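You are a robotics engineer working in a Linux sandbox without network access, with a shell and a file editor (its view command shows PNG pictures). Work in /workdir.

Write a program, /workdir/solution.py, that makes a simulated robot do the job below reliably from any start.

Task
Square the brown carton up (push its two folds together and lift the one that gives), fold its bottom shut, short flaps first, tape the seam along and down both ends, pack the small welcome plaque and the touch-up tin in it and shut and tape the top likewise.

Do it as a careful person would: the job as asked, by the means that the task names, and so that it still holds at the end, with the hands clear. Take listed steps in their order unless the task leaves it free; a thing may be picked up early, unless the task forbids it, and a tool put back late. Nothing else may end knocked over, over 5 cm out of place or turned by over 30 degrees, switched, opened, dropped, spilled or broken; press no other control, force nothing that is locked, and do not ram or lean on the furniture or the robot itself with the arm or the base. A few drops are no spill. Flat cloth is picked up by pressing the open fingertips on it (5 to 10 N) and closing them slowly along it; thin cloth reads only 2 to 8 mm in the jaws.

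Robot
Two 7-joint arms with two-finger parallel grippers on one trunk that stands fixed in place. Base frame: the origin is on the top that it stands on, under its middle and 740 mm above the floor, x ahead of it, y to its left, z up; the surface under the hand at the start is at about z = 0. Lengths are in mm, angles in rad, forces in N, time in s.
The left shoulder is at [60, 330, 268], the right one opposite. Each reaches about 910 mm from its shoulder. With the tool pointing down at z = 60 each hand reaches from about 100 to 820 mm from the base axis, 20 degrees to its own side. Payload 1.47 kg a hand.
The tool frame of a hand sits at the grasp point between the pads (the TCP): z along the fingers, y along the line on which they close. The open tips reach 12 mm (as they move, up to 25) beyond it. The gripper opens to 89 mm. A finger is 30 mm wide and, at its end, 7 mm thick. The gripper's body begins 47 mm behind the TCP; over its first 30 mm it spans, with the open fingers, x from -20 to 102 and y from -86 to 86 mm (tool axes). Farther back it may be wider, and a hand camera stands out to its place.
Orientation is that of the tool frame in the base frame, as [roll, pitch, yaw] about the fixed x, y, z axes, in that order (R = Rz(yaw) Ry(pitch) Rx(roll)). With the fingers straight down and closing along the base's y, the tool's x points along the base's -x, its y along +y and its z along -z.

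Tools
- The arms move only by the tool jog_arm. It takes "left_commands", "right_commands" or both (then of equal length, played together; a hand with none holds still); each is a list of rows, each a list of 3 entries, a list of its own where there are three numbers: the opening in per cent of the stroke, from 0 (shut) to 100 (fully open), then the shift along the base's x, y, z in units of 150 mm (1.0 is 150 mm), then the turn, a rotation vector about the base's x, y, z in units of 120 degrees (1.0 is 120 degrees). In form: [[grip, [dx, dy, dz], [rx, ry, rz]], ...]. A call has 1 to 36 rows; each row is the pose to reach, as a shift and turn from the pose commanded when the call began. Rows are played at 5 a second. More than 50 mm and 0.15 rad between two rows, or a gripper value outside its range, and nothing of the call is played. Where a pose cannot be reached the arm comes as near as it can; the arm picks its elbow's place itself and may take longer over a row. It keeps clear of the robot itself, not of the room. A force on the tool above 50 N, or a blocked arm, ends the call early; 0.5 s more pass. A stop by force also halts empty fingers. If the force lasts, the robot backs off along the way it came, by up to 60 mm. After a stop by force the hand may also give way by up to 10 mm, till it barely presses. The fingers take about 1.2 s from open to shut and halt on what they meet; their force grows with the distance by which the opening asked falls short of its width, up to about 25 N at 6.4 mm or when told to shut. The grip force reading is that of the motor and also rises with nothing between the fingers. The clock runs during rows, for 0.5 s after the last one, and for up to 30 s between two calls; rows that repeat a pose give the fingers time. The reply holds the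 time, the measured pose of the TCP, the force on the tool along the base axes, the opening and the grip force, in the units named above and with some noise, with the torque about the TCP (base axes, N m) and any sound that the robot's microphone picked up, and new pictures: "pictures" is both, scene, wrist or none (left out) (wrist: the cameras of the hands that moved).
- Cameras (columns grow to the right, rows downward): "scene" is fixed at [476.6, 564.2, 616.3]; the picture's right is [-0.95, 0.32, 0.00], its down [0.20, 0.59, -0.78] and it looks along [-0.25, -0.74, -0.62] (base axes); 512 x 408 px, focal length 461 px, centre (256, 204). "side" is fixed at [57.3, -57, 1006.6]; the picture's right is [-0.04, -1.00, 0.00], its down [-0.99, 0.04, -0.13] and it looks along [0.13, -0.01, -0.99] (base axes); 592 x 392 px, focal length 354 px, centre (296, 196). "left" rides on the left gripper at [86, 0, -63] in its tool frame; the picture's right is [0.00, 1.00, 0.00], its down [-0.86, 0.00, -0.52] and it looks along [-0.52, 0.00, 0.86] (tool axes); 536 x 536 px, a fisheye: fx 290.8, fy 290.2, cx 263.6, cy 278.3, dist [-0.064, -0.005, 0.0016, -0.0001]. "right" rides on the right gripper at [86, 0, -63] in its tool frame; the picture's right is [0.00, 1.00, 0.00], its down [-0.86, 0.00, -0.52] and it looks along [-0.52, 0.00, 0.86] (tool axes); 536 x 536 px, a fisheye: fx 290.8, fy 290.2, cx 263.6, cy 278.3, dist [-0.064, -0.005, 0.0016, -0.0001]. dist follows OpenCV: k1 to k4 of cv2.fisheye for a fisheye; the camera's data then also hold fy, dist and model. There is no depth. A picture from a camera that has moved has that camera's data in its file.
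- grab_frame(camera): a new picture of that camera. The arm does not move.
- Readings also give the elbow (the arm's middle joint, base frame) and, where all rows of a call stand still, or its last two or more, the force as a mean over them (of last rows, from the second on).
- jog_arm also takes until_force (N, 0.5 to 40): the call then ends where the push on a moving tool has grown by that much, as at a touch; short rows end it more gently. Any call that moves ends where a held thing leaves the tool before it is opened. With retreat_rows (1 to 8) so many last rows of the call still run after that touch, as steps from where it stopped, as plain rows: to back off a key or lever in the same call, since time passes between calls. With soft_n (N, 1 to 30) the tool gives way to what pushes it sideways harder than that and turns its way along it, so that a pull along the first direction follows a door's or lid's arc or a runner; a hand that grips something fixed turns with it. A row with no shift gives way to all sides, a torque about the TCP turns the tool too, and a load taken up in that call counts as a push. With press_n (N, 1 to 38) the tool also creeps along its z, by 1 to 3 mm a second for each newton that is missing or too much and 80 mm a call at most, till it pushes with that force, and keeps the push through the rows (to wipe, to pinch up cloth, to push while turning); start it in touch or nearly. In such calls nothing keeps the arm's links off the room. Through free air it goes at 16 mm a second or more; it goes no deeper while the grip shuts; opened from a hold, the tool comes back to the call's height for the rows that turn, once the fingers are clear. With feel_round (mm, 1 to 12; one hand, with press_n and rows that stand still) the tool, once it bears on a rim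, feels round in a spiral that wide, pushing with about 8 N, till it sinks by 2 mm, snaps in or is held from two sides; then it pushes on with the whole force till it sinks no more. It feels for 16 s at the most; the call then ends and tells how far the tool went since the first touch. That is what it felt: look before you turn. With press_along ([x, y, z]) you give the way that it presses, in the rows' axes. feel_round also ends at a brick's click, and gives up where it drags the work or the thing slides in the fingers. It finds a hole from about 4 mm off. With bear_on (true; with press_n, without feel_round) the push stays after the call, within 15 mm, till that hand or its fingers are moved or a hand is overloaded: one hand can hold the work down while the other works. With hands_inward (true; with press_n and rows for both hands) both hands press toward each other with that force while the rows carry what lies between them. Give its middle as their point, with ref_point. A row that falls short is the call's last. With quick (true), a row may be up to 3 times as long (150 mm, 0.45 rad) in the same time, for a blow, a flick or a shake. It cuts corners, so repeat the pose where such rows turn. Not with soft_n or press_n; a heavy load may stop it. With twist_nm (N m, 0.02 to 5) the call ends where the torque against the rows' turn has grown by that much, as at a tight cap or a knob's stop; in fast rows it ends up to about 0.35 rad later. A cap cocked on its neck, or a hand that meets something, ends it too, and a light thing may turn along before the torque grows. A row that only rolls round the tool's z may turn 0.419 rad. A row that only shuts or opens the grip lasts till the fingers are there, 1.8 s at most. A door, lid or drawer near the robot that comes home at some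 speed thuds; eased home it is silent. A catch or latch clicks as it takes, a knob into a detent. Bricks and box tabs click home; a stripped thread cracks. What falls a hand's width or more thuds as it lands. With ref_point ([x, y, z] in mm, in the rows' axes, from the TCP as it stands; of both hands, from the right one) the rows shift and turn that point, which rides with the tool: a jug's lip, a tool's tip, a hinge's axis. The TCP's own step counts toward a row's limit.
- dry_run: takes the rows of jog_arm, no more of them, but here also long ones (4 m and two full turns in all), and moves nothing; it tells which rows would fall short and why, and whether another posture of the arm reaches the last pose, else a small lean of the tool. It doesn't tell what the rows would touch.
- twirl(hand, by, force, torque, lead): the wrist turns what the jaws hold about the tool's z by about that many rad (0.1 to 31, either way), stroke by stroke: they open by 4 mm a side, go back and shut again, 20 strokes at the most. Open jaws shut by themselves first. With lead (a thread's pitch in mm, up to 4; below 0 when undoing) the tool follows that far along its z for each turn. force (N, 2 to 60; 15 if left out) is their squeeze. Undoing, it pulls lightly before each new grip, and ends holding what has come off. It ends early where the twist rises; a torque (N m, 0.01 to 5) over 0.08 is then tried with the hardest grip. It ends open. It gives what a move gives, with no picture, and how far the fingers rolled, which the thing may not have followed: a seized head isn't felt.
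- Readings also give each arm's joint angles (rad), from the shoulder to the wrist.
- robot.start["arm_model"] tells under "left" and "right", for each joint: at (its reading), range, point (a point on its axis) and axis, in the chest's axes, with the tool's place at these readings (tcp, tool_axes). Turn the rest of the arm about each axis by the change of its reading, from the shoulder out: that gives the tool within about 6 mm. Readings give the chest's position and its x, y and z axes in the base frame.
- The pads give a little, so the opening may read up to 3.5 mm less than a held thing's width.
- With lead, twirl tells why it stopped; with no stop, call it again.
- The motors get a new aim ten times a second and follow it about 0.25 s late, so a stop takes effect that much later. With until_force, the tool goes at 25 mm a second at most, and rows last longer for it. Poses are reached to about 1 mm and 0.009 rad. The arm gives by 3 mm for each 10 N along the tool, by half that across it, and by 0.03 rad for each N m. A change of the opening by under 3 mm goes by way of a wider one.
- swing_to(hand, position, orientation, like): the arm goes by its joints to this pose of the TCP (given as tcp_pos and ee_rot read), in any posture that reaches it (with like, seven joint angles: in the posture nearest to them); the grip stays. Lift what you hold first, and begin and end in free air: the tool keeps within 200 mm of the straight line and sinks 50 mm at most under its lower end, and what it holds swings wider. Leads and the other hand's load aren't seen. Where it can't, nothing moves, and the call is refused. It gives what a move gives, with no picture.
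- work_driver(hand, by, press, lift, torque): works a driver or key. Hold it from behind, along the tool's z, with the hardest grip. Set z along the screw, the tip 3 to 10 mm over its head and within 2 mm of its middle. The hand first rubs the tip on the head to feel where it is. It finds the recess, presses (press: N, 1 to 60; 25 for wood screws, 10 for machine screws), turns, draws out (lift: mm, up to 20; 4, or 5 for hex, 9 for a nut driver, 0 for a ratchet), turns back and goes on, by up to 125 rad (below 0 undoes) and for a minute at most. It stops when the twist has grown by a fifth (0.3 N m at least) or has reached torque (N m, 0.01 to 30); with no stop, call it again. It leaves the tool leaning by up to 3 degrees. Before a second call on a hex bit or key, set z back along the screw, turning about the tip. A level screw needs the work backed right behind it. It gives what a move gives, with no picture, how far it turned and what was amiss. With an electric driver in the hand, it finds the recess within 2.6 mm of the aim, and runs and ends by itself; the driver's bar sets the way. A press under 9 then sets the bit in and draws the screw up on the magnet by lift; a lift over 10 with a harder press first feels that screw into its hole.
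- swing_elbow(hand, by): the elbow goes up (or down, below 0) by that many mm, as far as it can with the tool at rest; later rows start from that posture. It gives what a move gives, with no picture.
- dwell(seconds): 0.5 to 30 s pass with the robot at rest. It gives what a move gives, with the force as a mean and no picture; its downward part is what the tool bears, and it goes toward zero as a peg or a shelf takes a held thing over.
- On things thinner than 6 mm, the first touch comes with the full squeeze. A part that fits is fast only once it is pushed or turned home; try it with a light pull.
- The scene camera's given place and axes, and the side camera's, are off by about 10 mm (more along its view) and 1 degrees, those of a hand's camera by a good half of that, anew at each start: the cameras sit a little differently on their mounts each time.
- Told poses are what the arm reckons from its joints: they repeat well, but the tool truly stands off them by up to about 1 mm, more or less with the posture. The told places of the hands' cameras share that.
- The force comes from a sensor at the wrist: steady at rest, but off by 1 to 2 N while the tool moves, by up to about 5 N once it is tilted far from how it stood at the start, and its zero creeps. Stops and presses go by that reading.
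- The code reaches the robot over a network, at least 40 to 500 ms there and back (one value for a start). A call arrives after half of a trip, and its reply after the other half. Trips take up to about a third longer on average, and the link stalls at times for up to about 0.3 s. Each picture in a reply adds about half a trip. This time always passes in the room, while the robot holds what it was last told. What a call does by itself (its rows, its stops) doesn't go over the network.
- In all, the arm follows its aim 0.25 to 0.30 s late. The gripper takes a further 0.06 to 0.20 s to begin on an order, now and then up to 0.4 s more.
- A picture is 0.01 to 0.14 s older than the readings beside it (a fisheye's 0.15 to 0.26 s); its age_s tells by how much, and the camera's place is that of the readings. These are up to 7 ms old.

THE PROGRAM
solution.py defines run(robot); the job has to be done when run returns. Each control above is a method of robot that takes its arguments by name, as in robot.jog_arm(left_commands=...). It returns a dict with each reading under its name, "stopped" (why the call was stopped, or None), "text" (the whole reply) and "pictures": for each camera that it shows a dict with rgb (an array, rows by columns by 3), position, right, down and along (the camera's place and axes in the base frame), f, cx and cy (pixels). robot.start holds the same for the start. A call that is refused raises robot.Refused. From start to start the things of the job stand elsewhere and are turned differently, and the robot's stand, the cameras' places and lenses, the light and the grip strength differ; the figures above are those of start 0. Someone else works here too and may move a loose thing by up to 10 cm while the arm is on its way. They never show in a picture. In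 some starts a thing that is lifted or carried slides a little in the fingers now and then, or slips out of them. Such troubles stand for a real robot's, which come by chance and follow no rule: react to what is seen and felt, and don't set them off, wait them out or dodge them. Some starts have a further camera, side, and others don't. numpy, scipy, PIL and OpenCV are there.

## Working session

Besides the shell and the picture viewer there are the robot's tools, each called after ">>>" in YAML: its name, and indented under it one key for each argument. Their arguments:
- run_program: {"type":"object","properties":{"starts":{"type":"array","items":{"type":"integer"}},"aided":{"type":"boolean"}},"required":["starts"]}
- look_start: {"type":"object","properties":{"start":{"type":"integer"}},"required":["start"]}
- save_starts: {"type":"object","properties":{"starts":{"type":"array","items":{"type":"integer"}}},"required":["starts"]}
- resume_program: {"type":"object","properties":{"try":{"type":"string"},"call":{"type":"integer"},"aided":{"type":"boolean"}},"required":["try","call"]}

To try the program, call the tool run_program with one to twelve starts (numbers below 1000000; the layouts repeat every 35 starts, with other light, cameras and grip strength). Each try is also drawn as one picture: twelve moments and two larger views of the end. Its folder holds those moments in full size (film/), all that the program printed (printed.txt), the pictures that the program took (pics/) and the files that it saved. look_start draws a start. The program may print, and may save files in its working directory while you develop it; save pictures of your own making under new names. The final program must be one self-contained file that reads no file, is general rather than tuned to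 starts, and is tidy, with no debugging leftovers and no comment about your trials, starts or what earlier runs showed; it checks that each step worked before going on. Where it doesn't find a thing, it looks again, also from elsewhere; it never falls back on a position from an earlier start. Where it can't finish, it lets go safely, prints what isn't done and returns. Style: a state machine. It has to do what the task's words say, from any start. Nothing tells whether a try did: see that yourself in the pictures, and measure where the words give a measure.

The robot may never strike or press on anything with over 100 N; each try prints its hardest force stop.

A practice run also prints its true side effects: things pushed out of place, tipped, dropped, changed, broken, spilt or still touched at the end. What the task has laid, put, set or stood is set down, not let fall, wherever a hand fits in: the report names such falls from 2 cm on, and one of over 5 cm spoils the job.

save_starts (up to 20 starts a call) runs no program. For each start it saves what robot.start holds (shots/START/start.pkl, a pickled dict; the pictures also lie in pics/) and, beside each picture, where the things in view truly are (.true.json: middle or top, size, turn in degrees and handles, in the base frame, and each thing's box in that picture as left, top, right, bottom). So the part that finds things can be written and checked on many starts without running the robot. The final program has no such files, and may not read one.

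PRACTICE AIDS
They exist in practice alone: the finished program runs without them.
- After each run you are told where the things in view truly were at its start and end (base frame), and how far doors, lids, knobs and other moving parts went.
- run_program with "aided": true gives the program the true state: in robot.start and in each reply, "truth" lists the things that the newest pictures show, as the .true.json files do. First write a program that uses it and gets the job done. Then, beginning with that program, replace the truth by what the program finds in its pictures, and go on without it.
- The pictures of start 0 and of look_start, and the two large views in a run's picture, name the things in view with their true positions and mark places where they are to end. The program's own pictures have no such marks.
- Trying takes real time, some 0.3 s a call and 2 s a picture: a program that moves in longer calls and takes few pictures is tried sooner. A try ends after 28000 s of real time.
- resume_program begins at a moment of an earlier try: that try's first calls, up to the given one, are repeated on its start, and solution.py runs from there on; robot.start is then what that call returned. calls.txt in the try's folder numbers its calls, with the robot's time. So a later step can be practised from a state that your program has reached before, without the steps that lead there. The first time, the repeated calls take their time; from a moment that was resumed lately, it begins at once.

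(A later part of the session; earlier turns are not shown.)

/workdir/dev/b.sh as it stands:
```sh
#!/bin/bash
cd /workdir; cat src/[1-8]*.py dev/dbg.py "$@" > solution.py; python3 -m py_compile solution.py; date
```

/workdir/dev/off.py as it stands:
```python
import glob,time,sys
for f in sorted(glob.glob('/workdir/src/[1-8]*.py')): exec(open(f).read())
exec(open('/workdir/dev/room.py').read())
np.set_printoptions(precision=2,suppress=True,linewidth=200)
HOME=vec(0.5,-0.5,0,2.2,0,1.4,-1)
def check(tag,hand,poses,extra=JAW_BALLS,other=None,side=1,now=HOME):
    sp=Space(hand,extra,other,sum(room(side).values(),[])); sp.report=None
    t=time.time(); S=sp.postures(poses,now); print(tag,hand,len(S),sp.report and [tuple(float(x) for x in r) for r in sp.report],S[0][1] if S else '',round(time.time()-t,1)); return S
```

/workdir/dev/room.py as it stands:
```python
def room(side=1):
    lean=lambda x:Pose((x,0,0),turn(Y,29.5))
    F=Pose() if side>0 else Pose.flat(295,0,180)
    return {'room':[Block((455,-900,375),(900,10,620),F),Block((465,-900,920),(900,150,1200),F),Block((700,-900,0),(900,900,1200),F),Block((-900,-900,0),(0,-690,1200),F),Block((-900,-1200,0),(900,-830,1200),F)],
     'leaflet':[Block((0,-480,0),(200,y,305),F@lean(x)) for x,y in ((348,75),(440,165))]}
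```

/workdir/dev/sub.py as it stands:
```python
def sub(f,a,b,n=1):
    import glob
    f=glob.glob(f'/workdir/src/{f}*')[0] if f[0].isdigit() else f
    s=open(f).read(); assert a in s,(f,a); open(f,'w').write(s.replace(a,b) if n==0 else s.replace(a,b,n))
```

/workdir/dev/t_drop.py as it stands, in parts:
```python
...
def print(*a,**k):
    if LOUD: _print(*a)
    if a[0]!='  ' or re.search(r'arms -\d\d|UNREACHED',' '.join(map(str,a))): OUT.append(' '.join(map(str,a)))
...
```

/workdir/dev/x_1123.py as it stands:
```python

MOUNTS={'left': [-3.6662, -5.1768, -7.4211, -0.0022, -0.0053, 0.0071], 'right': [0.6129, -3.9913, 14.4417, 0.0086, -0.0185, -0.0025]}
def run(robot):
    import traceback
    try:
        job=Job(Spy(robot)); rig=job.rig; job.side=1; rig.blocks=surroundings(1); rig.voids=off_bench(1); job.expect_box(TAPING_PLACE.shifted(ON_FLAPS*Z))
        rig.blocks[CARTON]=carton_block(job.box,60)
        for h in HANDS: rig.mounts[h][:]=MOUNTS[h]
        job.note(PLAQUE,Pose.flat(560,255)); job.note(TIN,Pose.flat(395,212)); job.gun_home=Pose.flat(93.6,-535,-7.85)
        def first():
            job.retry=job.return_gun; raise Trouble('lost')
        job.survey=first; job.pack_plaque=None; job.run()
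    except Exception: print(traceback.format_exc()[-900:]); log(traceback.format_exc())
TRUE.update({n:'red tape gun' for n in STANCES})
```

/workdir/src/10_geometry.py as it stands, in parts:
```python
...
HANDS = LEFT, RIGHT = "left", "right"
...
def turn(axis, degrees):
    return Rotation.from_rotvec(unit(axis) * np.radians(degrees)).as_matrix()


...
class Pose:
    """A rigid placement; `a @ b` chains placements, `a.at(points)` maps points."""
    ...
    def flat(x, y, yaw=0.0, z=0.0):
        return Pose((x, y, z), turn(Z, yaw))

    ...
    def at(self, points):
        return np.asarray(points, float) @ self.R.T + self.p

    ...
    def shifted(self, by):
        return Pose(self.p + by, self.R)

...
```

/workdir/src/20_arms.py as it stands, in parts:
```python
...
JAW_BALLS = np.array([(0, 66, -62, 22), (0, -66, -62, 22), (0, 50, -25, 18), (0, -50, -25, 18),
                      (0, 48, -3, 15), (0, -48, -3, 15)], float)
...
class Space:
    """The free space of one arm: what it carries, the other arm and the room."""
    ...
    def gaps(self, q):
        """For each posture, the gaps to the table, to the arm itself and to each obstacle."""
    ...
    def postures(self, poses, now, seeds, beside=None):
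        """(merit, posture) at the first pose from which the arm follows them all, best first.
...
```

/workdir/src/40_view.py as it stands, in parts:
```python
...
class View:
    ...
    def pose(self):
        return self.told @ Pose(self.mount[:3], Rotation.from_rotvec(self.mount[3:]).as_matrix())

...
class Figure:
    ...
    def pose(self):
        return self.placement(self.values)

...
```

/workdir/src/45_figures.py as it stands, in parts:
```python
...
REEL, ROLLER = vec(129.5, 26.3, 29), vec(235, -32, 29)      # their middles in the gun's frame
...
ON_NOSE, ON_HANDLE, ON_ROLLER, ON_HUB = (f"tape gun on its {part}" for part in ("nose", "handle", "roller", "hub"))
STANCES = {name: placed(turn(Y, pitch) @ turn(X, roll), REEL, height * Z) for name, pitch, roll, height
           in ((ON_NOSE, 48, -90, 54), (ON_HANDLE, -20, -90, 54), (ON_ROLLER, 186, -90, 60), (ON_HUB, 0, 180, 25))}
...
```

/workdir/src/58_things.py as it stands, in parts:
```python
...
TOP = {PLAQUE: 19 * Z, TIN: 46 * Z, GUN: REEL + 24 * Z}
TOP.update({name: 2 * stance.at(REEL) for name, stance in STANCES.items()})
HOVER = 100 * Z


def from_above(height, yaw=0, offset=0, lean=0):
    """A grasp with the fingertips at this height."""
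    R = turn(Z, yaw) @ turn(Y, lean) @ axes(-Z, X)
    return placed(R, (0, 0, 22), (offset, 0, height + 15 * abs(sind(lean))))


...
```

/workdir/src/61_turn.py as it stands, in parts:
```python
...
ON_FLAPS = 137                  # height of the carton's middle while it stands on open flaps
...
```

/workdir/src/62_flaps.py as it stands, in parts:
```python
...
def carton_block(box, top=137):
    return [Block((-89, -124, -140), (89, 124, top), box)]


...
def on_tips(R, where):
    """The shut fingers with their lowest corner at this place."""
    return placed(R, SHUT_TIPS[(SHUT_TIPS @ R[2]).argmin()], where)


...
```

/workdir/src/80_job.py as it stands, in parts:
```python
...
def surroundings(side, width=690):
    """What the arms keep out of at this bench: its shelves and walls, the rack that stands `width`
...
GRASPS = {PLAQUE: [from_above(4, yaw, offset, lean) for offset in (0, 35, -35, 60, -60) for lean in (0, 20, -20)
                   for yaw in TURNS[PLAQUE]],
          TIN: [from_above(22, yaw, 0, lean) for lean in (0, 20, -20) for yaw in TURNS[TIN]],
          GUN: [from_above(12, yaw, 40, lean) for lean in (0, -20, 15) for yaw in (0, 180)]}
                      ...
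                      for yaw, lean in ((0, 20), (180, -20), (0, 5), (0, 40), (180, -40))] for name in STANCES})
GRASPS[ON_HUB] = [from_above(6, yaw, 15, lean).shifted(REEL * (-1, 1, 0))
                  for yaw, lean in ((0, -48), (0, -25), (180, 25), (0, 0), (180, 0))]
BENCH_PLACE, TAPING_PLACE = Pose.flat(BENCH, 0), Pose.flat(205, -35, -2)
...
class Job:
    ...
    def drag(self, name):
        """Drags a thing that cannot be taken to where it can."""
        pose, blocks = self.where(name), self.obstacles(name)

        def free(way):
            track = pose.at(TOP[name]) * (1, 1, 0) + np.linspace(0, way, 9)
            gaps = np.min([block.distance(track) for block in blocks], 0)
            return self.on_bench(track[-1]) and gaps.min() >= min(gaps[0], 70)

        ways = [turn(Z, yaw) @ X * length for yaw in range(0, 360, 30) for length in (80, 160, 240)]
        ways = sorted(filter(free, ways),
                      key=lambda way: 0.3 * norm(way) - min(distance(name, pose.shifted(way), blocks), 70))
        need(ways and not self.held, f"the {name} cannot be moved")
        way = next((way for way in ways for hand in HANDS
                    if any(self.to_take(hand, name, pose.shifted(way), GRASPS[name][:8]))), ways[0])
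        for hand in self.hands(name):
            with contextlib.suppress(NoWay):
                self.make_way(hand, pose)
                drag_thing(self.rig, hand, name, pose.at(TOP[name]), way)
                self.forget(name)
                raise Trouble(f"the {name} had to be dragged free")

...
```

>>> resume_program:
  try: "081_start1123"
  call: 269
  aided: true

```text
start 1123: the program ran to its end; ended at 1186 s after 218 calls; force stops 0; side effects: none; picture: runs/082_start1123/film.png
truly, at the start (base frame, mm): brown carton middle [192.0, -76.0, 2.0], turned -106.0 degrees; small welcome plaque middle [308.0, 171.0, 10.0], turned -125.0 degrees; brown carton inside top [150.0, -64.0, 89.0], turned -106.0 degrees; touch-up tin middle [22.0, 124.0, 23.0], turned 66.0 degrees; carton leaflet middle [484.0, -251.0, 133.0], turned -84.0 degrees; brown carton left top flap middle [288.0, -68.0, 9.0], turned to 0.0 degrees (shut 90.0, open 0.0); brown carton front top flap middle [282.0, -103.0, 2.0], turned to 0.0 degrees (shut 90.0, open 0.0); brown carton left wall middle [202.0, -43.0, 9.0], turned to 2.0 degrees (shut 90.0, open 0.0); brown carton back top flap middle [235.0, -266.0, 12.0], turned to 0.0 degrees (shut 90.0, open 0.0); brown carton back wall middle [144.0, -239.0, 12.0], turned to 178.0 degrees (shut 90.0, open 0.0); brown carton left bottom flap middle [116.0, -17.0, 9.0], turned to 0.0 degrees (shut 90.0, open 0.0); brown carton front bottom flap middle [102.0, -50.0, 2.0], turned to 0.0 degrees (shut 90.0, open 0.0)
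truly, at the end (base frame, mm): brown carton middle [120.0, -35.0, 137.0], turned -92.0 degrees; small welcome plaque middle [561.0, 255.0, 10.0], turned -180.0 degrees; brown carton inside top [207.0, -39.0, 181.0], turned -92.0 degrees; touch-up tin middle [393.0, 212.0, 23.0], turned 110.0 degrees; brown carton left bottom flap middle [210.0, 40.0, 183.0], turned to 89.9 degrees (shut 90.0, open 0.0); brown carton left wall middle [211.0, 83.0, 137.0], turned to 90.1 degrees (shut 90.0, open 0.0); brown carton back bottom flap middle [250.0, -40.0, 187.0], turned to 89.9 degrees (shut 90.0, open 0.0); brown carton back wall middle [294.0, -41.0, 137.0], turned to 89.9 degrees (shut 90.0, open 0.0); brown carton front bottom flap middle [163.0, -37.0, 187.0], turned to 90.1 degrees (shut 90.0, open 0.0); brown carton left top flap middle [211.0, 83.0, 47.0], turned to 0.0 degrees (shut 90.0, open 0.0); brown carton right bottom flap middle [204.0, -117.0, 183.0], turned to 89.9 degrees (shut 90.0, open 0.0); brown carton back top flap middle [293.0, -41.0, 43.0], turned to 1.0 degrees (shut 90.0, open 0.0); brown carton front top flap middle [120.0, -35.0, 43.0], turned to 0.4 degrees (shut 90.0, open 0.0)
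truly, parts that move: brown carton left top flap turns from 90 (shut) to 0 (open) degrees: 0 at the start, 0 to 0 on the way, 0 at the end; brown carton front top flap turns from 90 (shut) to 0 (open) degrees: 0 at the start, 0 to 2.1 on the way, 0.4 at the end; brown carton left wall turns from 90 (shut) to 0 (open) degrees: 2 at the start, 2 to 109 on the way, 90.1 at the end; brown carton back top flap turns from 90 (shut) to 0 (open) degrees: 0 at the start, -0.1 to 1.4 on the way, 1 at the end; brown carton back wall turns from 90 (shut) to 0 (open) degrees: 178 at the start, 71 to 178 on the way, 89.9 at the end; brown carton left bottom flap turns from 90 (shut) to 0 (open) degrees: 0 at the start, 0 to 143.6 on the way, 89.9 at the end; brown carton front bottom flap turns from 90 (shut) to 0 (open) degrees: 0 at the start, -1.5 to 90.3 on the way, 90.1 at the end; brown carton back bottom flap turns from 90 (shut) to 0 (open) degrees: 0 at the start, -2.4 to 90.3 on the way, 89.9 at the end
first (bottom): lost
right_gun (bottom): the tape gun on its handle had to be dragged free
right_gun (bottom): the tape gun on its handle cannot be brought to its place
right_gun (bottom): the tape gun on its handle cannot be brought to its place
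right_gun (bottom): the tape gun on its handle cannot be brought to its place
right_gun (bottom): the tape gun on its handle cannot be brought to its place
right_gun (bottom): the tape gun on its handle cannot be brought to its place
right_gun (bottom): the tape gun on its handle cannot be brought to its place
right_gun (bottom): the tape gun on its handle cannot be brought to its place
Not done: square the carton up, fold the bottom shut, tape the bottom, pack the plaque, pack the tin, fold the top shut, tape the top
```

```bash
cd /workdir && grep -v "grab_frame\|dwell\|swing" runs/082_start1123/log.txt | sed 's/##.*//' | sed 's/ W=.*K\[[^]]*\] p[-0-9]* r[-0-9]* y[-0-9]*//' | cut -c1-170 | head -60
```

```text
STATE first
TROUBLE lost
STATE right_gun
SEE tape gun NONE 6 true [  31. -160.    0.]
SEE tape gun on its nose NONE 6 true [  31. -160.    0.]
SEE tape gun on its handle [ 129. -243.  -41.] match 0.69/235 6 err [ 97.8 -83.1] -0.3
18 jog_a 549.8 R[330,-200,330] F[0.1,0.5,-0.3] w0  
20 jog_a 560.1 R[126,-249,135] F[0.6,-0.4,0.4] w0  !! stopped in row 4 (right hand): touch 
21 jog_a 561.2 R[126,-249,134] F[-2.2,-1.4,8.4] w0  
22 jog_a 562.1 R[126,-249,135] F[-3.0,-1.7,11.3] w0  
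23 jog_a 569.1 R[264,-329,131] F[1.2,0.1,0.1] w0  
24 jog_a 570.7 R[264,-328,230] F[0.6,0.3,-0.8] w0  
TROUBLE the tape gun on its handle had to be dragged free
25 jog_a 572.1 R[274,-329,268] F[0.6,0.2,-0.6] w0  
26 jog_a 573.6 R[274,-330,290] F[0.4,0.4,-0.7] w0  
STATE right_gun
SEE tape gun NONE 6 true [  20. -150.    0.]
SEE tape gun on its nose NONE 6 true [  20. -150.    0.]
SEE tape gun on its handle [ 118. -230.  -40.] match 0.67/220 6 err [ 98.3 -80.3] -0.2
42 jog_a 613.5 R[330,-200,330] F[0.1,0.4,-0.2] w0  
44 jog_a 619.7 L[330,200,330] F[0.5,0.4,-0.2] w0  
45 jog_a 627.6 R[284,-547,386] F[0.5,0.4,-0.6] w0  
47 jog_a 633.1 L[330,200,330] F[0.3,0.4,-0.1] w0  
48 jog_a 640.6 R[284,-547,386] F[0.6,0.5,-0.5] w0  
50 jog_a 646.0 L[330,200,330] F[0.3,0.3,-0.3] w0  
51 jog_a 653.2 R[284,-547,386] F[0.4,0.4,-0.3] w0  
53 jog_a 658.1 L[330,200,330] F[0.3,0.5,-0.2] w0  
TROUBLE the tape gun on its handle cannot be brought to its place
STATE right_gun
SEE tape gun NONE 6 true [  20. -150.    0.]
SEE tape gun on its nose NONE 6 true [  20. -150.    0.]
SEE tape gun on its handle [ 118. -230.  -40.] match 0.69/218 6 err [ 98.2 -80.2] -0.1
69 jog_a 699.6 R[330,-200,330] F[0.2,0.3,-0.3] w0  
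71 jog_a 705.5 L[330,200,330] F[0.2,0.4,-0.3] w0  
72 jog_a 712.8 R[284,-547,386] F[0.6,0.4,-0.6] w0  
74 jog_a 717.8 L[330,200,330] F[0.3,0.4,-0.3] w0  
75 jog_a 725.2 R[284,-547,386] F[0.5,0.4,-0.5] w0  
77 jog_a 730.2 L[330,200,330] F[0.3,0.4,-0.2] w0  
78 jog_a 737.7 R[284,-547,386] F[0.4,0.5,-0.6] w0  
80 jog_a 742.7 L[330,200,330] F[0.2,0.6,-0.3] w0  
TROUBLE the tape gun on its handle cannot be brought to its place
STATE right_gun
SEE tape gun NONE 6 true [  20. -150.    0.]
SEE tape gun on its nose NONE 6 true [  20. -150.    0.]
SEE tape gun on its handle [ 118. -230.  -40.] match 0.70/219 6 err [ 98.2 -80.4] -0.2
97 jog_a 786.2 R[330,-200,330] F[0.1,0.2,-0.1] w0  
99 jog_a 792.9 L[330,200,330] F[0.3,0.4,-0.4] w0  
100 jog_a 801.5 R[284,-546,386] F[0.4,0.6,-0.5] w0  
102 jog_a 806.9 L[330,200,330] F[0.3,0.4,-0.5] w0  
103 jog_a 815.0 R[284,-546,386] F[0.5,0.6,-0.5] w0  
105 jog_a 820.7 L[330,200,330] F[0.4,0.4,-0.3] w0  
106 jog_a 828.7 R[284,-546,386] F[0.4,0.4,-0.5] w0  
108 jog_a 834.3 L[330,200,330] F[0.6,0.4,-0.3] w0  
TROUBLE the tape gun on its handle cannot be brought to its place
STATE right_gun
SEE tape gun NONE 6 true [  20. -150.    0.]
SEE tape gun on its nose NONE 6 true [  20. -150.    0.]
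SEE tape gun on its handle [ 118. -230.  -40.] match 0.69/220 6 err [ 98.1 -80.3] -0.2
124 jog_a 876.8 R[330,-200,330] F[0.2,0.5,-0.2] w0  
126 jog_a 883.7 L[330,200,330] F[0.6,0.4,-0.3] w0  
```

View /workdir/runs/082_start1123/film.png

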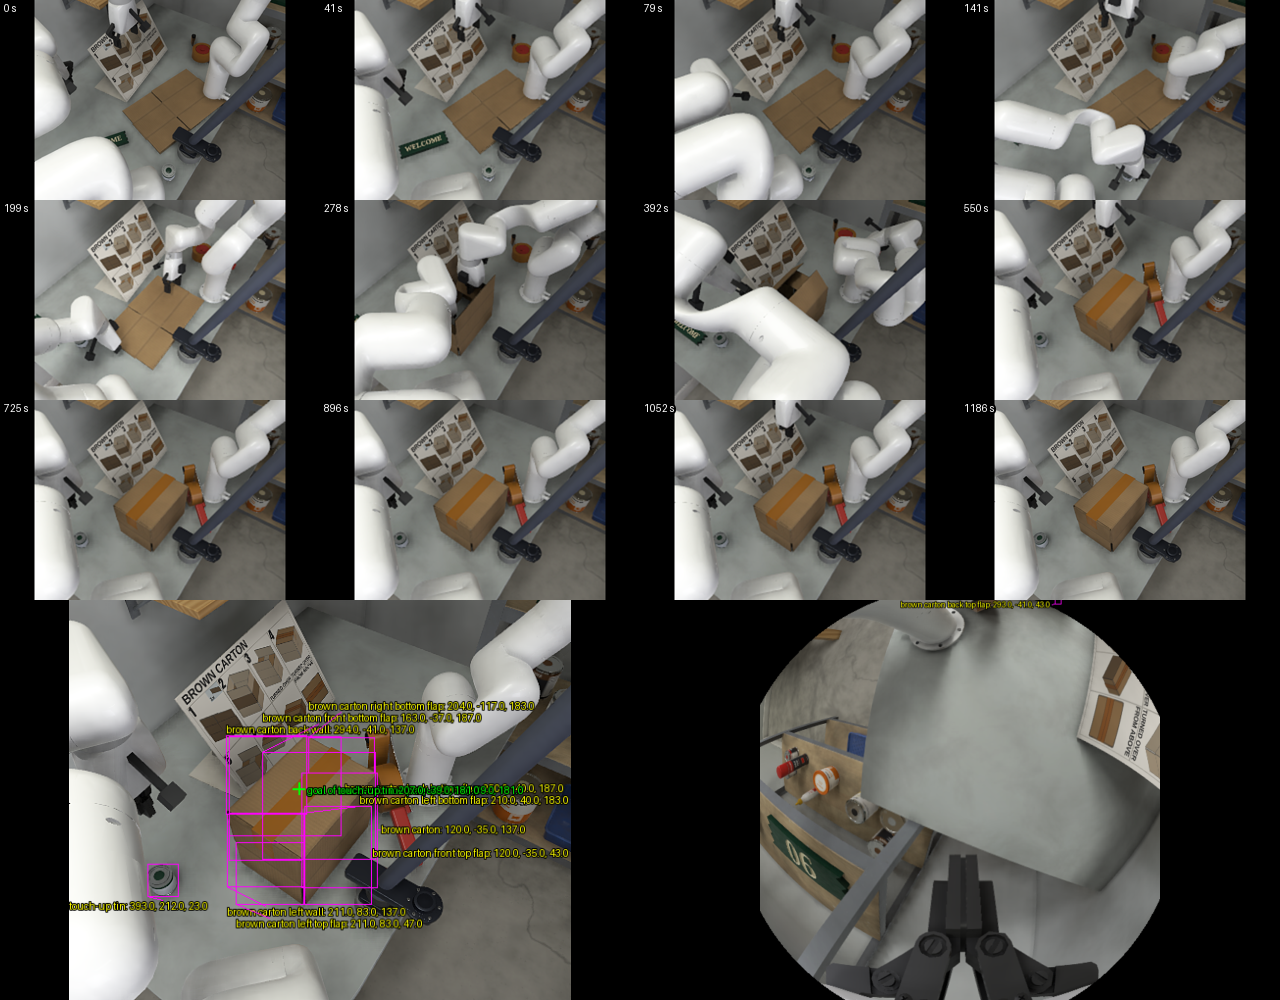

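```bash
cd /workdir && export OMP_NUM_THREADS=1 && python3 - <<'E'
exec(open('dev/sub.py').read())
sub('58','''HOVER = 100 * Z
''','''# Where the fingertips press to drag a thing: a gun on its handle would roll away under its top.
PRESSED = {**TOP, ON_HANDLE: STANCES[ON_HANDLE].at((55, -13, 29))}
HOVER = 100 * Z
''')
sub('80','pose.at(TOP[name]), way)','pose.at(PRESSED[name]), way)')
sub('80','ways = [turn(Z, yaw) @ X * length','ways = [turn(Z, pose.yaw + yaw) @ X * length')
E
timeout 550 python3 dev/t_drop.py "[1123]" -s 2>&1 | cut -c1-200 | tail -30; dev/b.sh dev/full.py dev/x_1123.py
```

```text
     r:drag tape gun on its handle [  70. -191.   54.] -41 [-60.38  52.48   0.  ]
     r:handle tape gun [ 212. -584.   29.] 164
     r:gun tape gun [ 185. -521.   29.] 8
ok   1123  handle [ 130 -243] -41 r:drag r:handle r:gun r:gun 207s 2 the tape gun on its handle had to be dragged free the tape gun on its handle cannot be moved
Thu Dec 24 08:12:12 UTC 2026
```

```bash
cd /workdir && export OMP_NUM_THREADS=1 && python3 - <<'E'
exec(open('dev/sub.py').read())
sub('80','gaps.min() >= min(gaps[0], 70)','gaps.min() > min(gaps[0] - 6, 70)')
E
timeout 250 python3 dev/t_drop.py "[1123]" -s 2>&1 | cut -c1-200 | tail -30; sed -i 's/job.survey=first;/job.survey=first; job.ATTEMPTS=4; job.turn_upright=None;/' dev/x_1123.py; dev/b.sh dev/full.py dev/x_1123.py
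```

```text
FAIL 1123  handle [ 130 -243] -41  186s 5 the tape gun on its handle cannot be brought to its place
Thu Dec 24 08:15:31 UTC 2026
```

```bash
cd /workdir && export OMP_NUM_THREADS=1 && cat > /tmp/t.py <<'E'
exec(open('/workdir/dev/off.py').read())
P=Pose.flat(130,-243,-41); top=P.at(PRESSED[ON_HANDLE]); print(top)
blocks=carton_block(TAPING_PLACE.shifted(ON_FLAPS*Z),55)+sum(surroundings(1).values(),[])
for hand in HANDS:
 for L in (80,):
  by=P.R[:,0]*L
  for lean in (0,25):
    for yaw in range(0,360,45):
        c=[on_tips(from_above(0, yaw, 0, lean).R, top + way) for way in (HOVER, 0, by, by + HOVER)]
        sp=Space(hand,JAW_BALLS*(1,.3,1,1),None,blocks); sp.report=None
        S=sp.postures(c,HOME,60); print(hand,L,lean,yaw,len(S),sp.report and [tuple(map(float,r)) for r in sp.report[:1]])
E
python3 /tmp/t.py
```

```text
[  67.02 -188.25   65.45]
left 80 0 0 0 [(1.16, -5.0, 0.07)]
left 80 0 45 0 [(0.69, -46.0, 0.07)]
left 80 0 90 0 [(0.44, -41.0, 0.07)]
left 80 0 135 0 [(0.6, -13.0, 0.07)]
left 80 0 180 0 [(1.11, -8.0, 0.07)]
left 80 0 225 0 [(1.16, -57.0, 0.07)]
left 80 0 270 0 [(1.2, -50.0, 0.07)]
left 80 0 315 0 [(1.2, -15.0, 0.07)]
left 80 25 0 0 [(1.22, -23.0, 0.09)]
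left 80 25 45 0 [(0.92, -57.0, 0.07)]
left 80 25 90 0 [(0.43, -56.0, 0.07)]
left 80 25 135 0 [(0.92, -17.0, 0.12)]
left 80 25 180 0 [(1.2, -21.0, 0.06)]
left 80 25 225 0 [(1.3, -62.0, 0.08)]
left 80 25 270 0 [(0.91, -55.0, 0.12)]
left 80 25 315 0 [(1.1, -17.0, 0.11)]
right 80 0 0 0 [(-1.0, 3.0, 0.2)]
right 80 0 45 0 [(-1.0, 1.0, 0.15)]
right 80 0 90 0 [(-1.0, -14.0, 0.14)]
right 80 0 135 0 [(-1.0, 2.0, 0.19)]
right 80 0 180 0 [(-1.0, -5.0, 0.22)]
right 80 0 225 0 [(-1.0, -57.0, 0.22)]
right 80 0 270 0 [(-1.0, -49.0, 0.23)]
right 80 0 315 0 [(-1.0, -12.0, 0.2)]
right 80 25 0 0 [(0.07, -23.0, 0.11)]
right 80 25 45 0 [(0.19, -57.0, 0.1)]
right 80 25 90 0 [(0.18, -43.0, 0.12)]
right 80 25 135 0 [(0.01, -16.0, 0.12)]
right 80 25 180 0 [(-1.0, -7.0, 0.39)]
right 80 25 225 0 None
right 80 25 270 0 None
right 80 25 315 0 [(-1.0, -37.0, 0.28)]
```

```bash
cd /workdir && export OMP_NUM_THREADS=1 && cp backup/src_081/58_things.py src/ && python3 - <<'E'
exec(open('dev/sub.py').read())
sub('80','pose.at(PRESSED[name]), way)','pose.at(TOP[name]), way)')
sub('80','ways = [turn(Z, pose.yaw + yaw) @ X * length','ways = [turn(Z, yaw) @ X * length')
sub('80','gaps.min() > min(gaps[0] - 6, 70)','gaps.min() >= min(gaps[0], 70)')
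sub('80','''GRASPS[ON_HUB] =''','''GRASPS[ON_HANDLE] += [from_above(-18, yaw, 0, lean).shifted(STANCES[ON_HANDLE].at(ROLLER))
                      for yaw, lean in ((0, -15), (180, 15), (180, 0))]
GRASPS[ON_HUB] =''')
E
diff -r src backup/src_081; timeout 250 python3 dev/t_drop.py "[1123]" -s 2>&1 | cut -c1-200 | tail -30;  dev/b.sh dev/full.py dev/x_1123.py
```

```text
diff -r src/20_arms.py backup/src_081/20_arms.py
113,119d112
<     def hides(self, eye, points):
<         """Which of the points lie behind the block."""
<         eye, points = self.to_local.at(eye), self.to_local.at(points)
<         faces = (np.outer((-1, 1), self.half) - eye) / (points - eye + 1e-9)[..., None, :]
<         enters, leaves = faces.min(-2).max(-1), faces.max(-2).min(-1)
<         return (0 < enters) & (enters < leaves) & (leaves < 1)
< 
diff -r src/40_view.py backup/src_081/40_view.py
10c10
<     """A hand camera's picture, with the balls of the robot and the blocks that stand in it."""
---
>     """A hand camera's picture, with the balls of the robot that stand in it."""
18c18
<         self.balls, self.blocks = balls[norm(balls[:, :3] - self.told.p) > balls[:, 3] + 15], []
---
>         self.balls = balls[norm(balls[:, :3] - self.told.p) > balls[:, 3] + 15]
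39,40c39
<         hidden = np.any([block.hides(self.pose.p, points) for block in self.blocks], 0)
<         return self.holds(self.pixels(points)) & (miss > self.balls[:, 3] ** 2).all(-1) & ~hidden
---
>         return self.holds(self.pixels(points)) & (miss > self.balls[:, 3] ** 2).all(-1)
diff -r src/80_job.py backup/src_081/80_job.py
45,46d44
< GRASPS[ON_HANDLE] += [from_above(-18, yaw, 0, lean).shifted(STANCES[ON_HANDLE].at(ROLLER))
<                       for yaw, lean in ((0, -15), (180, 15), (180, 0))]
155,156d152
<         for view in views:
<             view.blocks = self.rig.blocks[CARTON] if self.box else []
     l:handle tape gun [262. 336.  29.] 29
     r:gun tape gun [ 185. -521.   29.] 8
ok   1123  handle [ 130 -243] -41 l:handle r:gun r:gun 16s 0
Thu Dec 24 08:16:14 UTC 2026
```

>>> resume_program:
  try: "081_start1123"
  call: 269
  aided: true

```text
start 1123: the program ran to its end; ended at 734 s after 113 calls; force stops 0; side effects: none; picture: runs/083_start1123/film.png
truly, at the start (base frame, mm): brown carton middle [192.0, -76.0, 2.0], turned -106.0 degrees; small welcome plaque middle [308.0, 171.0, 10.0], turned -125.0 degrees; brown carton inside top [150.0, -64.0, 89.0], turned -106.0 degrees; touch-up tin middle [22.0, 124.0, 23.0], turned 66.0 degrees; carton leaflet middle [484.0, -251.0, 133.0], turned -84.0 degrees; brown carton left top flap middle [288.0, -68.0, 9.0], turned to 0.0 degrees (shut 90.0, open 0.0); brown carton front top flap middle [282.0, -103.0, 2.0], turned to 0.0 degrees (shut 90.0, open 0.0); brown carton left wall middle [202.0, -43.0, 9.0], turned to 2.0 degrees (shut 90.0, open 0.0); brown carton back top flap middle [235.0, -266.0, 12.0], turned to 0.0 degrees (shut 90.0, open 0.0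); brown carton back wall middle [144.0, -239.0, 12.0], turned to 178.0 degrees (shut 90.0, open 0.0); brown carton left bottom flap middle [116.0, -17.0, 9.0], turned to 0.0 degrees (shut 90.0, open 0.0); brown carton front bottom flap middle [102.0, -50.0, 2.0], turned to 0.0 degrees (shut 90.0, open 0.0)
truly, at the end (base frame, mm): brown carton middle [120.0, -35.0, 137.0], turned -92.0 degrees; small welcome plaque middle [561.0, 255.0, 10.0], turned -180.0 degrees; brown carton inside top [207.0, -39.0, 181.0], turned -92.0 degrees; touch-up tin middle [393.0, 212.0, 23.0], turned 110.0 degrees; red tape gun middle [250.0, 300.0, 29.0], turned 24.0 degrees; brown carton left wall middle [211.0, 83.0, 137.0], turned to 90.1 degrees (shut 90.0, open 0.0); brown carton left top flap middle [211.0, 83.0, 47.0], turned to 0.0 degrees (shut 90.0, open 0.0); brown carton left bottom flap middle [210.0, 40.0, 183.0], turned to 89.9 degrees (shut 90.0, open 0.0); brown carton back wall middle [294.0, -41.0, 137.0], turned to 89.9 degrees (shut 90.0, open 0.0); brown carton back bottom flap middle [250.0, -40.0, 187.0], turned to 89.9 degrees (shut 90.0, open 0.0); brown carton back top flap middle [293.0, -41.0, 43.0], turned to 1.0 degrees (shut 90.0, open 0.0); brown carton front bottom flap middle [163.0, -37.0, 187.0], turned to 90.1 degrees (shut 90.0, open 0.0)
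truly, parts that move: brown carton left top flap turns from 90 (shut) to 0 (open) degrees: 0 at the start, 0 to 0 on the way, 0 at the end; brown carton front top flap turns from 90 (shut) to 0 (open) degrees: 0 at the start, 0 to 0.4 on the way, 0.4 at the end; brown carton left wall turns from 90 (shut) to 0 (open) degrees: 2 at the start, 2 to 90.1 on the way, 90.1 at the end; brown carton back top flap turns from 90 (shut) to 0 (open) degrees: 0 at the start, 0 to 1 on the way, 1 at the end; brown carton back wall turns from 90 (shut) to 0 (open) degrees: 178 at the start, 89.9 to 178 on the way, 89.9 at the end; brown carton left bottom flap turns from 90 (shut) to 0 (open) degrees: 0 at the start, 0 to 89.9 on the way, 89.9 at the end; brown carton front bottom flap turns from 90 (shut) to 0 (open) degrees: 0 at the start, 0 to 90.1 on the way, 90.1 at the end; brown carton back bottom flap turns from 90 (shut) to 0 (open) degrees: 89.9 at the start, 89.9 to 89.9 on the way, 89.9 at the end
first (bottom): lost
right_gun (bottom): the fingers do not get round the tape gun on its handle
right_gun (bottom): the fingers do not get round the tape gun on its handle
right_gun (bottom): the fingers do not get round the tape gun on its handle
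Not done: square the carton up, fold the bottom shut, tape the bottom, pack the plaque, pack the tin, fold the top shut, tape the top
```

```bash
cd /workdir && grep -v "grab_frame\|dwell\|swing" runs/083_start1123/log.txt | sed 's/##.*//' | sed 's/ W=.*K\[[^]]*\] p[-0-9]* r[-0-9]* y[-0-9]*//' | cut -c1-150 | head -40
```

```text
STATE first
TROUBLE lost
STATE right_gun
SEE tape gun NONE 6 true [  31. -160.    0.]
SEE tape gun on its nose NONE 6 true [  31. -160.    0.]
SEE tape gun on its handle [ 129. -243.  -41.] match 0.71/234 6 err [ 97.9 -83.2] -0.3
18 jog_a 548.0 R[330,-200,330] F[0.1,0.4,-0.3] w77  
19 jog_a 550.2 L[330,200,330] F[0.3,0.2,-0.3] w76  
SEE tape gun on its handle [ 132. -244.  -41.] match 0.95/152 1 err [101.  -84.1] 0.2
24 jog_a 556.5 L[192,-296,218] F[0.6,0.6,-0.5] w76  !! left hand OOR: row 2 (row 2: the arm would meet the other arm; short by 4.0 mm and 0.0 rad) 
25 jog_a 557.3 L[192,-296,218] F[0.5,0.5,-0.2] w76  !! left hand OOR: row 1 (row 1: the arm would meet the other arm; short by 32.0 mm and 0.0 rad) 
26 jog_a 559.4 L[191,-296,318] F[0.4,0.4,0.0] w76  
TROUBLE the fingers do not get round the tape gun on its handle
STATE right_gun
SEE tape gun NONE 6 true [  31. -160.    0.]
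SEE tape gun on its nose NONE 6 true [  31. -160.    0.]
SEE tape gun on its handle [ 129. -243.  -41.] match 0.72/236 6 err [ 98.1 -83.1] -0.2
43 jog_a 597.7 R[330,-200,330] F[0.2,0.5,-0.2] w77  
44 jog_a 599.0 L[330,200,330] F[0.5,0.4,-0.3] w76  
SEE tape gun on its handle [ 132. -244.  -41.] match 0.95/150 1 err [101.  -84.1] 0.3
49 jog_a 605.3 L[192,-295,217] F[0.5,0.4,-0.8] w76  !! left hand OOR: row 2 (row 2: the arm would meet the other arm; short by 4.0 mm and 0.0 rad) 
50 jog_a 606.1 L[192,-296,218] F[0.4,0.5,-0.2] w76  !! left hand OOR: row 1 (row 1: the arm would meet the other arm; short by 32.0 mm and 0.0 rad) 
51 jog_a 608.1 L[192,-296,318] F[0.2,0.2,0.1] w76  
TROUBLE the fingers do not get round the tape gun on its handle
STATE right_gun
SEE tape gun NONE 6 true [  31. -160.    0.]
SEE tape gun on its nose NONE 6 true [  31. -160.    0.]
SEE tape gun on its handle [ 129. -243.  -41.] match 0.73/237 6 err [ 98.  -83.2] -0.2
68 jog_a 646.4 R[330,-200,330] F[0.1,0.3,-0.0] w77  
69 jog_a 647.7 L[330,200,330] F[0.4,0.4,-0.5] w76  
SEE tape gun on its handle [ 132. -244.  -41.] match 0.97/151 1 err [100.8 -84.2] 0.4
74 jog_a 655.2 L[192,-297,215] F[0.2,0.3,-0.2] w76  
75 jog_a 656.0 L[192,-297,215] F[0.5,0.3,-0.3] w76  !! left hand OOR: row 1 (row 1: the arm would meet the other arm; short by 32.0 mm and 0.0 rad) 
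76 jog_a 658.1 L[192,-296,313] F[0.1,0.7,-0.6] w76  
TROUBLE the fingers do not get round the tape gun on its handle
STATE right_gun
SEE tape gun NONE 6 true [  31. -160.    0.]
SEE tape gun on its nose NONE 6 true [  31. -160.    0.]
SEE tape gun on its handle [ 129. -243.  -41.] match 0.72/235 6 err [ 97.7 -83. ] -0.3
94 jog_a 696.0 R[330,-200,330] F[0.2,0.3,-0.3] w77  
```

```bash
cd /workdir && export OMP_NUM_THREADS=1; grep -v "grab_frame" runs/083_start1123/log.txt | sed 's/ W=.*K\[[^]]*\] p[-0-9]* r[-0-9]* y[-0-9]*//' | cut -c1-260 | awk '($1>=20 && $1<=25) || ($1>=72 && $1<=75) || ($1>=96 && $1<=113)'; grep -l "would meet the other arm" runs/0[5-9]*/log.txt | head -20
```

```text
20 swing 551.8 R[284,-548,386] F[0.6,0.5,-0.5] w77  ## [0.625, -0.686, -0.794, 1.902, -0.541, 1.988, -2.016] [-0.1, 0.11, 0.02]
21 swing 554.1 L[188,-296,248] F[0.6,0.3,-0.6] w76  ## [1.311, 0.62, 0.093, 1.121, -0.054, 1.407, -2.463] [-0.03, 0.11, -0.02]
22 dwell 555.2 L[189,-295,249] F[0.6,0.3,-0.5] w76 R[284,-546,386] F[0.6,0.6,-0.5] w77  ## [1.311, 0.618, 0.093, 1.121, -0.054, 1.407, -2.463] [0.623, -0.688, -0.789, 1.906, -0.541, 1.988, -2.014] [0.01, 0.07, -0.02] [-0.12, 0.11, 0.02]
24 jog_a 556.5 L[192,-296,218] F[0.6,0.6,-0.5] w76  !! left hand OOR: row 2 (row 2: the arm would meet the other arm; short by 4.0 mm and 0.0 rad) ## [1.299, 0.625, 0.099, 1.201, -0.059, 1.323, -2.464] [-0.07, 0.11, -0.02]
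25 jog_a 557.3 L[192,-296,218] F[0.5,0.5,-0.2] w76  !! left hand OOR: row 1 (row 1: the arm would meet the other arm; short by 32.0 mm and 0.0 rad) ## [1.299, 0.623, 0.099, 1.201, -0.059, 1.321, -2.464] [-0.05, 0.09, -0.02]
72 dwell 653.2 L[189,-295,249] F[0.2,0.3,-0.2] w76 R[284,-546,386] F[0.4,0.5,-0.6] w77  ## [1.332, 0.613, 0.058, 1.131, -0.037, 1.398, -2.475] [0.628, -0.681, -0.794, 1.902, -0.539, 1.991, -2.016] [-0.07, 0.03, -0.03] [-0.11, 0.09, 0.01]
74 jog_a 655.2 L[192,-297,215] F[0.2,0.3,-0.2] w76  ## [1.321, 0.623, 0.065, 1.211, -0.042, 1.309, -2.466] [-0.03, 0.04, -0.03]
75 jog_a 656.0 L[192,-297,215] F[0.5,0.3,-0.3] w76  !! left hand OOR: row 1 (row 1: the arm would meet the other arm; short by 32.0 mm and 0.0 rad) ## [1.321, 0.623, 0.065, 1.211, -0.042, 1.309, -2.466] [-0.02, 0.09, -0.03]
96 swing 698.8 R[284,-546,386] F[0.7,0.4,-0.7] w77  ## [0.625, -0.688, -0.792, 1.904, -0.541, 1.986, -2.016] [-0.08, 0.12, 0.0]
97 swing 701.9 L[189,-295,249] F[0.2,0.6,-0.3] w76  ## [1.323, 0.616, 0.07, 1.124, -0.042, 1.405, -2.477] [-0.08, 0.05, -0.02]
98 dwell 702.9 L[189,-295,249] F[0.3,0.6,-0.3] w76 R[284,-546,386] F[0.5,0.4,-0.6] w77  ## [1.325, 0.616, 0.07, 1.124, -0.042, 1.405, -2.477] [0.625, -0.688, -0.791, 1.906, -0.543, 1.988, -2.018] [-0.07, 0.06, -0.03] [-0.05, 0.09, 0.0]
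100 jog_a 704.9 L[192,-297,216] F[0.3,0.5,-0.3] w76  ## [1.314, 0.625, 0.077, 1.204, -0.047, 1.316, -2.47] [-0.05, 0.07, -0.04]
101 jog_a 708.1 L[191,-296,150] F[0.3,0.8,-0.4] w76  ## [1.3, 0.658, 0.091, 1.339, -0.059, 1.15, -2.461] [-0.11, 0.05, -0.03]
102 jog_a 710.8 L[193,-296,151] F[-0.3,0.1,-0.1] w55  ## [1.318, 0.651, 0.058, 1.347, -0.03, 1.14, -2.475] [-0.17, 0.39, 0.05]
103 jog_a 712.8 L[192,-295,250] F[0.3,0.4,-4.5] w55  ## [1.314, 0.614, 0.08, 1.124, -0.052, 1.4, -2.464] [-0.21, -0.13, -0.02]
104 swing 713.6 R[284,-546,386] F[0.6,0.4,-0.6] w77  ## [0.625, -0.688, -0.791, 1.906, -0.543, 1.988, -2.018] [-0.07, 0.12, 0.01]
105 swing 719.8 L[305,-265,355] F[-0.3,0.6,-4.5] w55  ## [1.169, 0.367, 0.087, 1.297, -0.209, 1.208, -2.157] [-0.03, -0.16, 0.02]
106 swing 720.9 L[323,-186,487] F[-0.6,0.5,-4.0] w55  ## [1.072, 0.091, 0.089, 1.344, -0.159, 1.285, -2.258] [0.05, -0.18, 0.02]
107 swing 722.4 L[304,-4,485] F[-1.4,0.9,-5.1] w55  ## [0.785, -0.18, 0.44, 1.595, -0.534, 1.738, -2.288] [-0.35, -0.23, -0.14]
108 swing 723.7 L[337,225,290] F[0.3,0.3,-5.1] w55  ## [0.489, -0.201, 0.105, 2.089, -0.265, 1.775, -2.056] [-0.15, -0.29, -0.07]
109 swing 724.9 L[365,352,223] F[1.7,-0.4,-4.4] w55  ## [0.293, 0.017, -0.08, 2.105, -0.342, 1.733, -1.998] [-0.26, 0.0, 0.38]
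110 jog_a 726.1 L[365,351,193] F[1.4,0.0,-5.0] w55  ## [0.291, 0.049, -0.077, 2.159, -0.347, 1.646, -1.97] [-0.06, -0.22, 0.15]
111 jog_a 730.7 L[365,351,121] F[0.6,0.5,-4.0] w55  !! stopped in row 19 (left hand): touch ## [0.278, 0.178, -0.075, 2.229, -0.349, 1.463, -1.929] [-0.09, 0.12, -0.07]
112 jog_a 731.9 L[365,351,121] F[1.0,0.2,-2.6] w71  ## [0.281, 0.175, -0.073, 2.234, -0.353, 1.457, -1.92] [0.0, 0.18, -0.02]
113 jog_a 733.7 L[418,304,192] F[1.0,0.5,-1.6] w71  ## [0.319, 0.25, -0.035, 1.901, -0.3, 1.721, -1.937] [0.02, 0.24, -0.01]
runs/083_start1123/log.txt
```

```bash
cd /workdir && export OMP_NUM_THREADS=1 && python3 - <<'E'
exec(open('dev/sub.py').read())
sub('80','((0, -15), (180, 15), (180, 0))]','((0, 25), (180, -25))]')
E
timeout 250 python3 dev/t_drop.py "[1123]" -s 2>&1 | cut -c1-200 | tail -30; sed -i 's/job.ATTEMPTS=4/job.ATTEMPTS=5/' dev/x_1123.py; dev/b.sh dev/full.py dev/x_1123.py
```

```text
     r:handle tape gun on its handle [ 280. -400.   54.] -86
     r:handle tape gun [ 194. -498.   29.] 119
ok   1123  handle [ 130 -243] -41 r:handle r:handle r:gun 38s 0
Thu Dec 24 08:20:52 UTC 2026
```

>>> resume_program:
  try: "081_start1123"
  call: 269
  aided: false

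```text
start 1123: the program ran to its end; ended at 742 s after 99 calls; force stops 0; side effects: none; picture: runs/084_start1123/film.png
truly, at the start (base frame, mm): brown carton middle [192.0, -76.0, 2.0], turned -106.0 degrees; small welcome plaque middle [308.0, 171.0, 10.0], turned -125.0 degrees; brown carton inside top [150.0, -64.0, 89.0], turned -106.0 degrees; touch-up tin middle [22.0, 124.0, 23.0], turned 66.0 degrees; carton leaflet middle [484.0, -251.0, 133.0], turned -84.0 degrees; brown carton left top flap middle [288.0, -68.0, 9.0], turned to 0.0 degrees (shut 90.0, open 0.0); brown carton front top flap middle [282.0, -103.0, 2.0], turned to 0.0 degrees (shut 90.0, open 0.0); brown carton left wall middle [202.0, -43.0, 9.0], turned to 2.0 degrees (shut 90.0, open 0.0); brown carton back top flap middle [235.0, -266.0, 12.0], turned to 0.0 degrees (shut 90.0, open 0.0); brown carton back wall middle [144.0, -239.0, 12.0], turned to 178.0 degrees (shut 90.0, open 0.0); brown carton left bottom flap middle [116.0, -17.0, 9.0], turned to 0.0 degrees (shut 90.0, open 0.0); brown carton front bottom flap middle [102.0, -50.0, 2.0], turned to 0.0 degrees (shut 90.0, open 0.0)
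truly, at the end (base frame, mm): brown carton middle [148.0, -110.0, 137.0], turned -91.0 degrees; small welcome plaque middle [561.0, 255.0, 10.0], turned -180.0 degrees; brown carton inside top [234.0, -112.0, 181.0], turned -91.0 degrees; touch-up tin middle [399.0, 183.0, 23.0], turned 101.0 degrees; brown carton back bottom flap middle [278.0, -112.0, 187.0], turned to 89.9 degrees (shut 90.0, open 0.0); brown carton right bottom flap middle [233.0, -190.0, 183.0], turned to 89.9 degrees (shut 90.0, open 0.0); brown carton front bottom flap middle [191.0, -111.0, 187.0], turned to 90.1 degrees (shut 90.0, open 0.0); brown carton left bottom flap middle [236.0, -33.0, 183.0], turned to 89.9 degrees (shut 90.0, open 0.0); brown carton back wall middle [321.0, -113.0, 137.0], turned to 89.9 degrees (shut 90.0, open 0.0); brown carton right wall middle [233.0, -233.0, 137.0], turned to 90.1 degrees (shut 90.0, open 0.0); brown carton left wall middle [236.0, 10.0, 137.0], turned to 90.1 degrees (shut 90.0, open 0.0); brown carton right top flap middle [232.0, -233.0, 47.0], turned to 0.0 degrees (shut 90.0, open 0.0); brown carton back top flap middle [321.0, -112.0, 43.0], turned to 0.9 degrees (shut 90.0, open 0.0); brown carton front top flap middle [148.0, -110.0, 43.0], turned to 0.3 degrees (shut 90.0, open 0.0); brown carton left top flap middle [236.0, 10.0, 47.0], turned to 0.0 degrees (shut 90.0, open 0.0); carton leaflet middle [484.0, -251.0, 133.0], turned -84.0 degrees
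truly, parts that move: brown carton left top flap turns from 90 (shut) to 0 (open) degrees: 0 at the start, 0 to 0 on the way, 0 at the end; brown carton front top flap turns from 90 (shut) to 0 (open) degrees: 0 at the start, 0 to 0.4 on the way, 0.3 at the end; brown carton left wall turns from 90 (shut) to 0 (open) degrees: 2 at the start, 2 to 90.1 on the way, 90.1 at the end; brown carton back top flap turns from 90 (shut) to 0 (open) degrees: 0 at the start, 0 to 1 on the way, 0.9 at the end; brown carton back wall turns from 90 (shut) to 0 (open) degrees: 178 at the start, 89.9 to 178 on the way, 89.9 at the end; brown carton left bottom flap turns from 90 (shut) to 0 (open) degrees: 0 at the start, 0 to 89.9 on the way, 89.9 at the end; brown carton front bottom flap turns from 90 (shut) to 0 (open) degrees: 0 at the start, 0 to 90.1 on the way, 90.1 at the end; brown carton back bottom flap turns from 90 (shut) to 0 (open) degrees: 89.9 at the start, 89.9 to 89.9 on the way, 89.9 at the end
first (bottom): lost
right_gun (bottom): the tape gun on its handle cannot be moved
The carton is packed and taped.
```

```bash
cd /workdir && grep -v "grab_frame\|dwell\|swing" runs/084_start1123/log.txt | sed 's/##.*//' | cut -c1-130 | head -50
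```

```text
STATE first
TROUBLE lost
STATE right_gun
SEE tape gun NONE 6 
SEE tape gun on its nose NONE 6 
SEE tape gun on its handle [ 129. -243.  -41.] match 0.69/233 6 
18 jog_a 547.0 R[330,-200,330] F[0.1,0.4,-0.3] w77   
SEE tape gun on its handle [ 131. -242.  -41.] match 0.91/139 1 
22 jog_a 551.1 R[198,-300,218] F[-0.1,-0.5,-0.5] w77   
23 jog_a 554.3 R[198,-300,153] F[0.4,-0.1,-0.6] w77   
24 jog_a 556.2 R[198,-300,153] F[0.2,-0.7,-0.2] w56   
25 jog_a 558.5 R[198,-300,253] F[0.4,-0.5,-4.5] w55   
TROUBLE the tape gun on its handle cannot be moved
26 jog_a 589.9 R[206,-306,291] F[0.3,-0.2,-4.9] w55   
27 jog_a 590.7 R[206,-306,291] F[0.3,-0.2,-4.8] w55   
STATE right_gun
31 jog_a 605.0 R[216,-488,223] F[-0.3,-1.9,-1.1] w55   
32 jog_a 609.6 R[216,-488,154] F[-0.2,-0.6,0.2] w55   !! stopped in row 19 (right hand): touch 
33 jog_a 610.8 R[216,-488,153] F[-0.0,-0.7,-0.3] w71   
34 jog_a 612.4 R[216,-488,254] F[-0.3,-0.6,-0.2] w71   
35 jog_a 614.8 R[216,-488,254] F[-0.2,-0.7,-0.2] w77   
36 jog_a 618.1 L[330,200,330] F[0.3,0.3,-0.2] w77   
SEE tape gun on its handle [ 216. -400.  -88.] match 0.88/147 1 
43 jog_a 628.7 L[216,-392,170] F[0.7,0.8,-0.1] w77   
44 jog_a 632.7 L[216,-393,104] F[0.4,0.8,-0.1] w77   
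45 jog_a 634.6 L[216,-392,104] F[-0.1,0.2,-0.1] w54   
46 jog_a 636.6 L[216,-392,204] F[0.3,1.0,-4.6] w54   
DEVIATES left [ 1.44  0.39 -0.44  1.26 -0.19  2.23  1.44] [ 1.64 -0.05 -0.72  1.83 -0.36  2.09  1.48] [ 1.39 -0.05 -0.47  1.83 -0.
53 jog_a 649.3 L[284,307,161] F[0.2,0.2,-5.8] w54   
54 jog_a 654.0 L[284,307,89] F[0.1,0.1,-4.8] w54   !! stopped in row 19 (left hand): touch 
55 jog_a 655.2 L[284,307,88] F[0.3,0.1,-3.0] w71   
56 jog_a 656.9 L[311,238,154] F[0.1,0.4,-1.6] w71   
STATE right_gun
SEE tape gun [196. 217.  28.] match 0.94/262 6 
STATE return_gun
73 jog_a 687.5 R[330,-200,330] F[0.3,0.3,-0.2] w48   
SEE tape gun [197. 219.  28.] match 0.93/176 1 
79 jog_a 696.8 R[232,237,99] F[0.0,0.4,-0.3] w48   
80 jog_a 700.0 R[232,237,34] F[0.3,0.4,-0.1] w48   
81 jog_a 702.0 R[232,237,34] F[0.4,0.1,-0.1] w22   
82 jog_a 704.0 R[232,237,134] F[0.1,0.3,-4.5] w22   
90 jog_a 724.1 R[100,-559,104] F[-0.5,0.4,-1.3] w22   
91 jog_a 728.6 R[100,-560,35] F[-0.2,0.6,0.6] w22   !! stopped in row 19 (right hand): touch 
92 jog_a 729.9 R[100,-560,35] F[0.1,0.4,-0.1] w43   
93 jog_a 731.5 R[100,-559,135] F[0.2,0.3,-0.1] w43   
STATE inspect_tape
SEE box [ 234. -113.   -1.    0.   90.   90.   88.   90.] match 0.87/399 2 
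tape shares [np.float64(1.0), np.float64(1.0), np.float64(1.0)]
```

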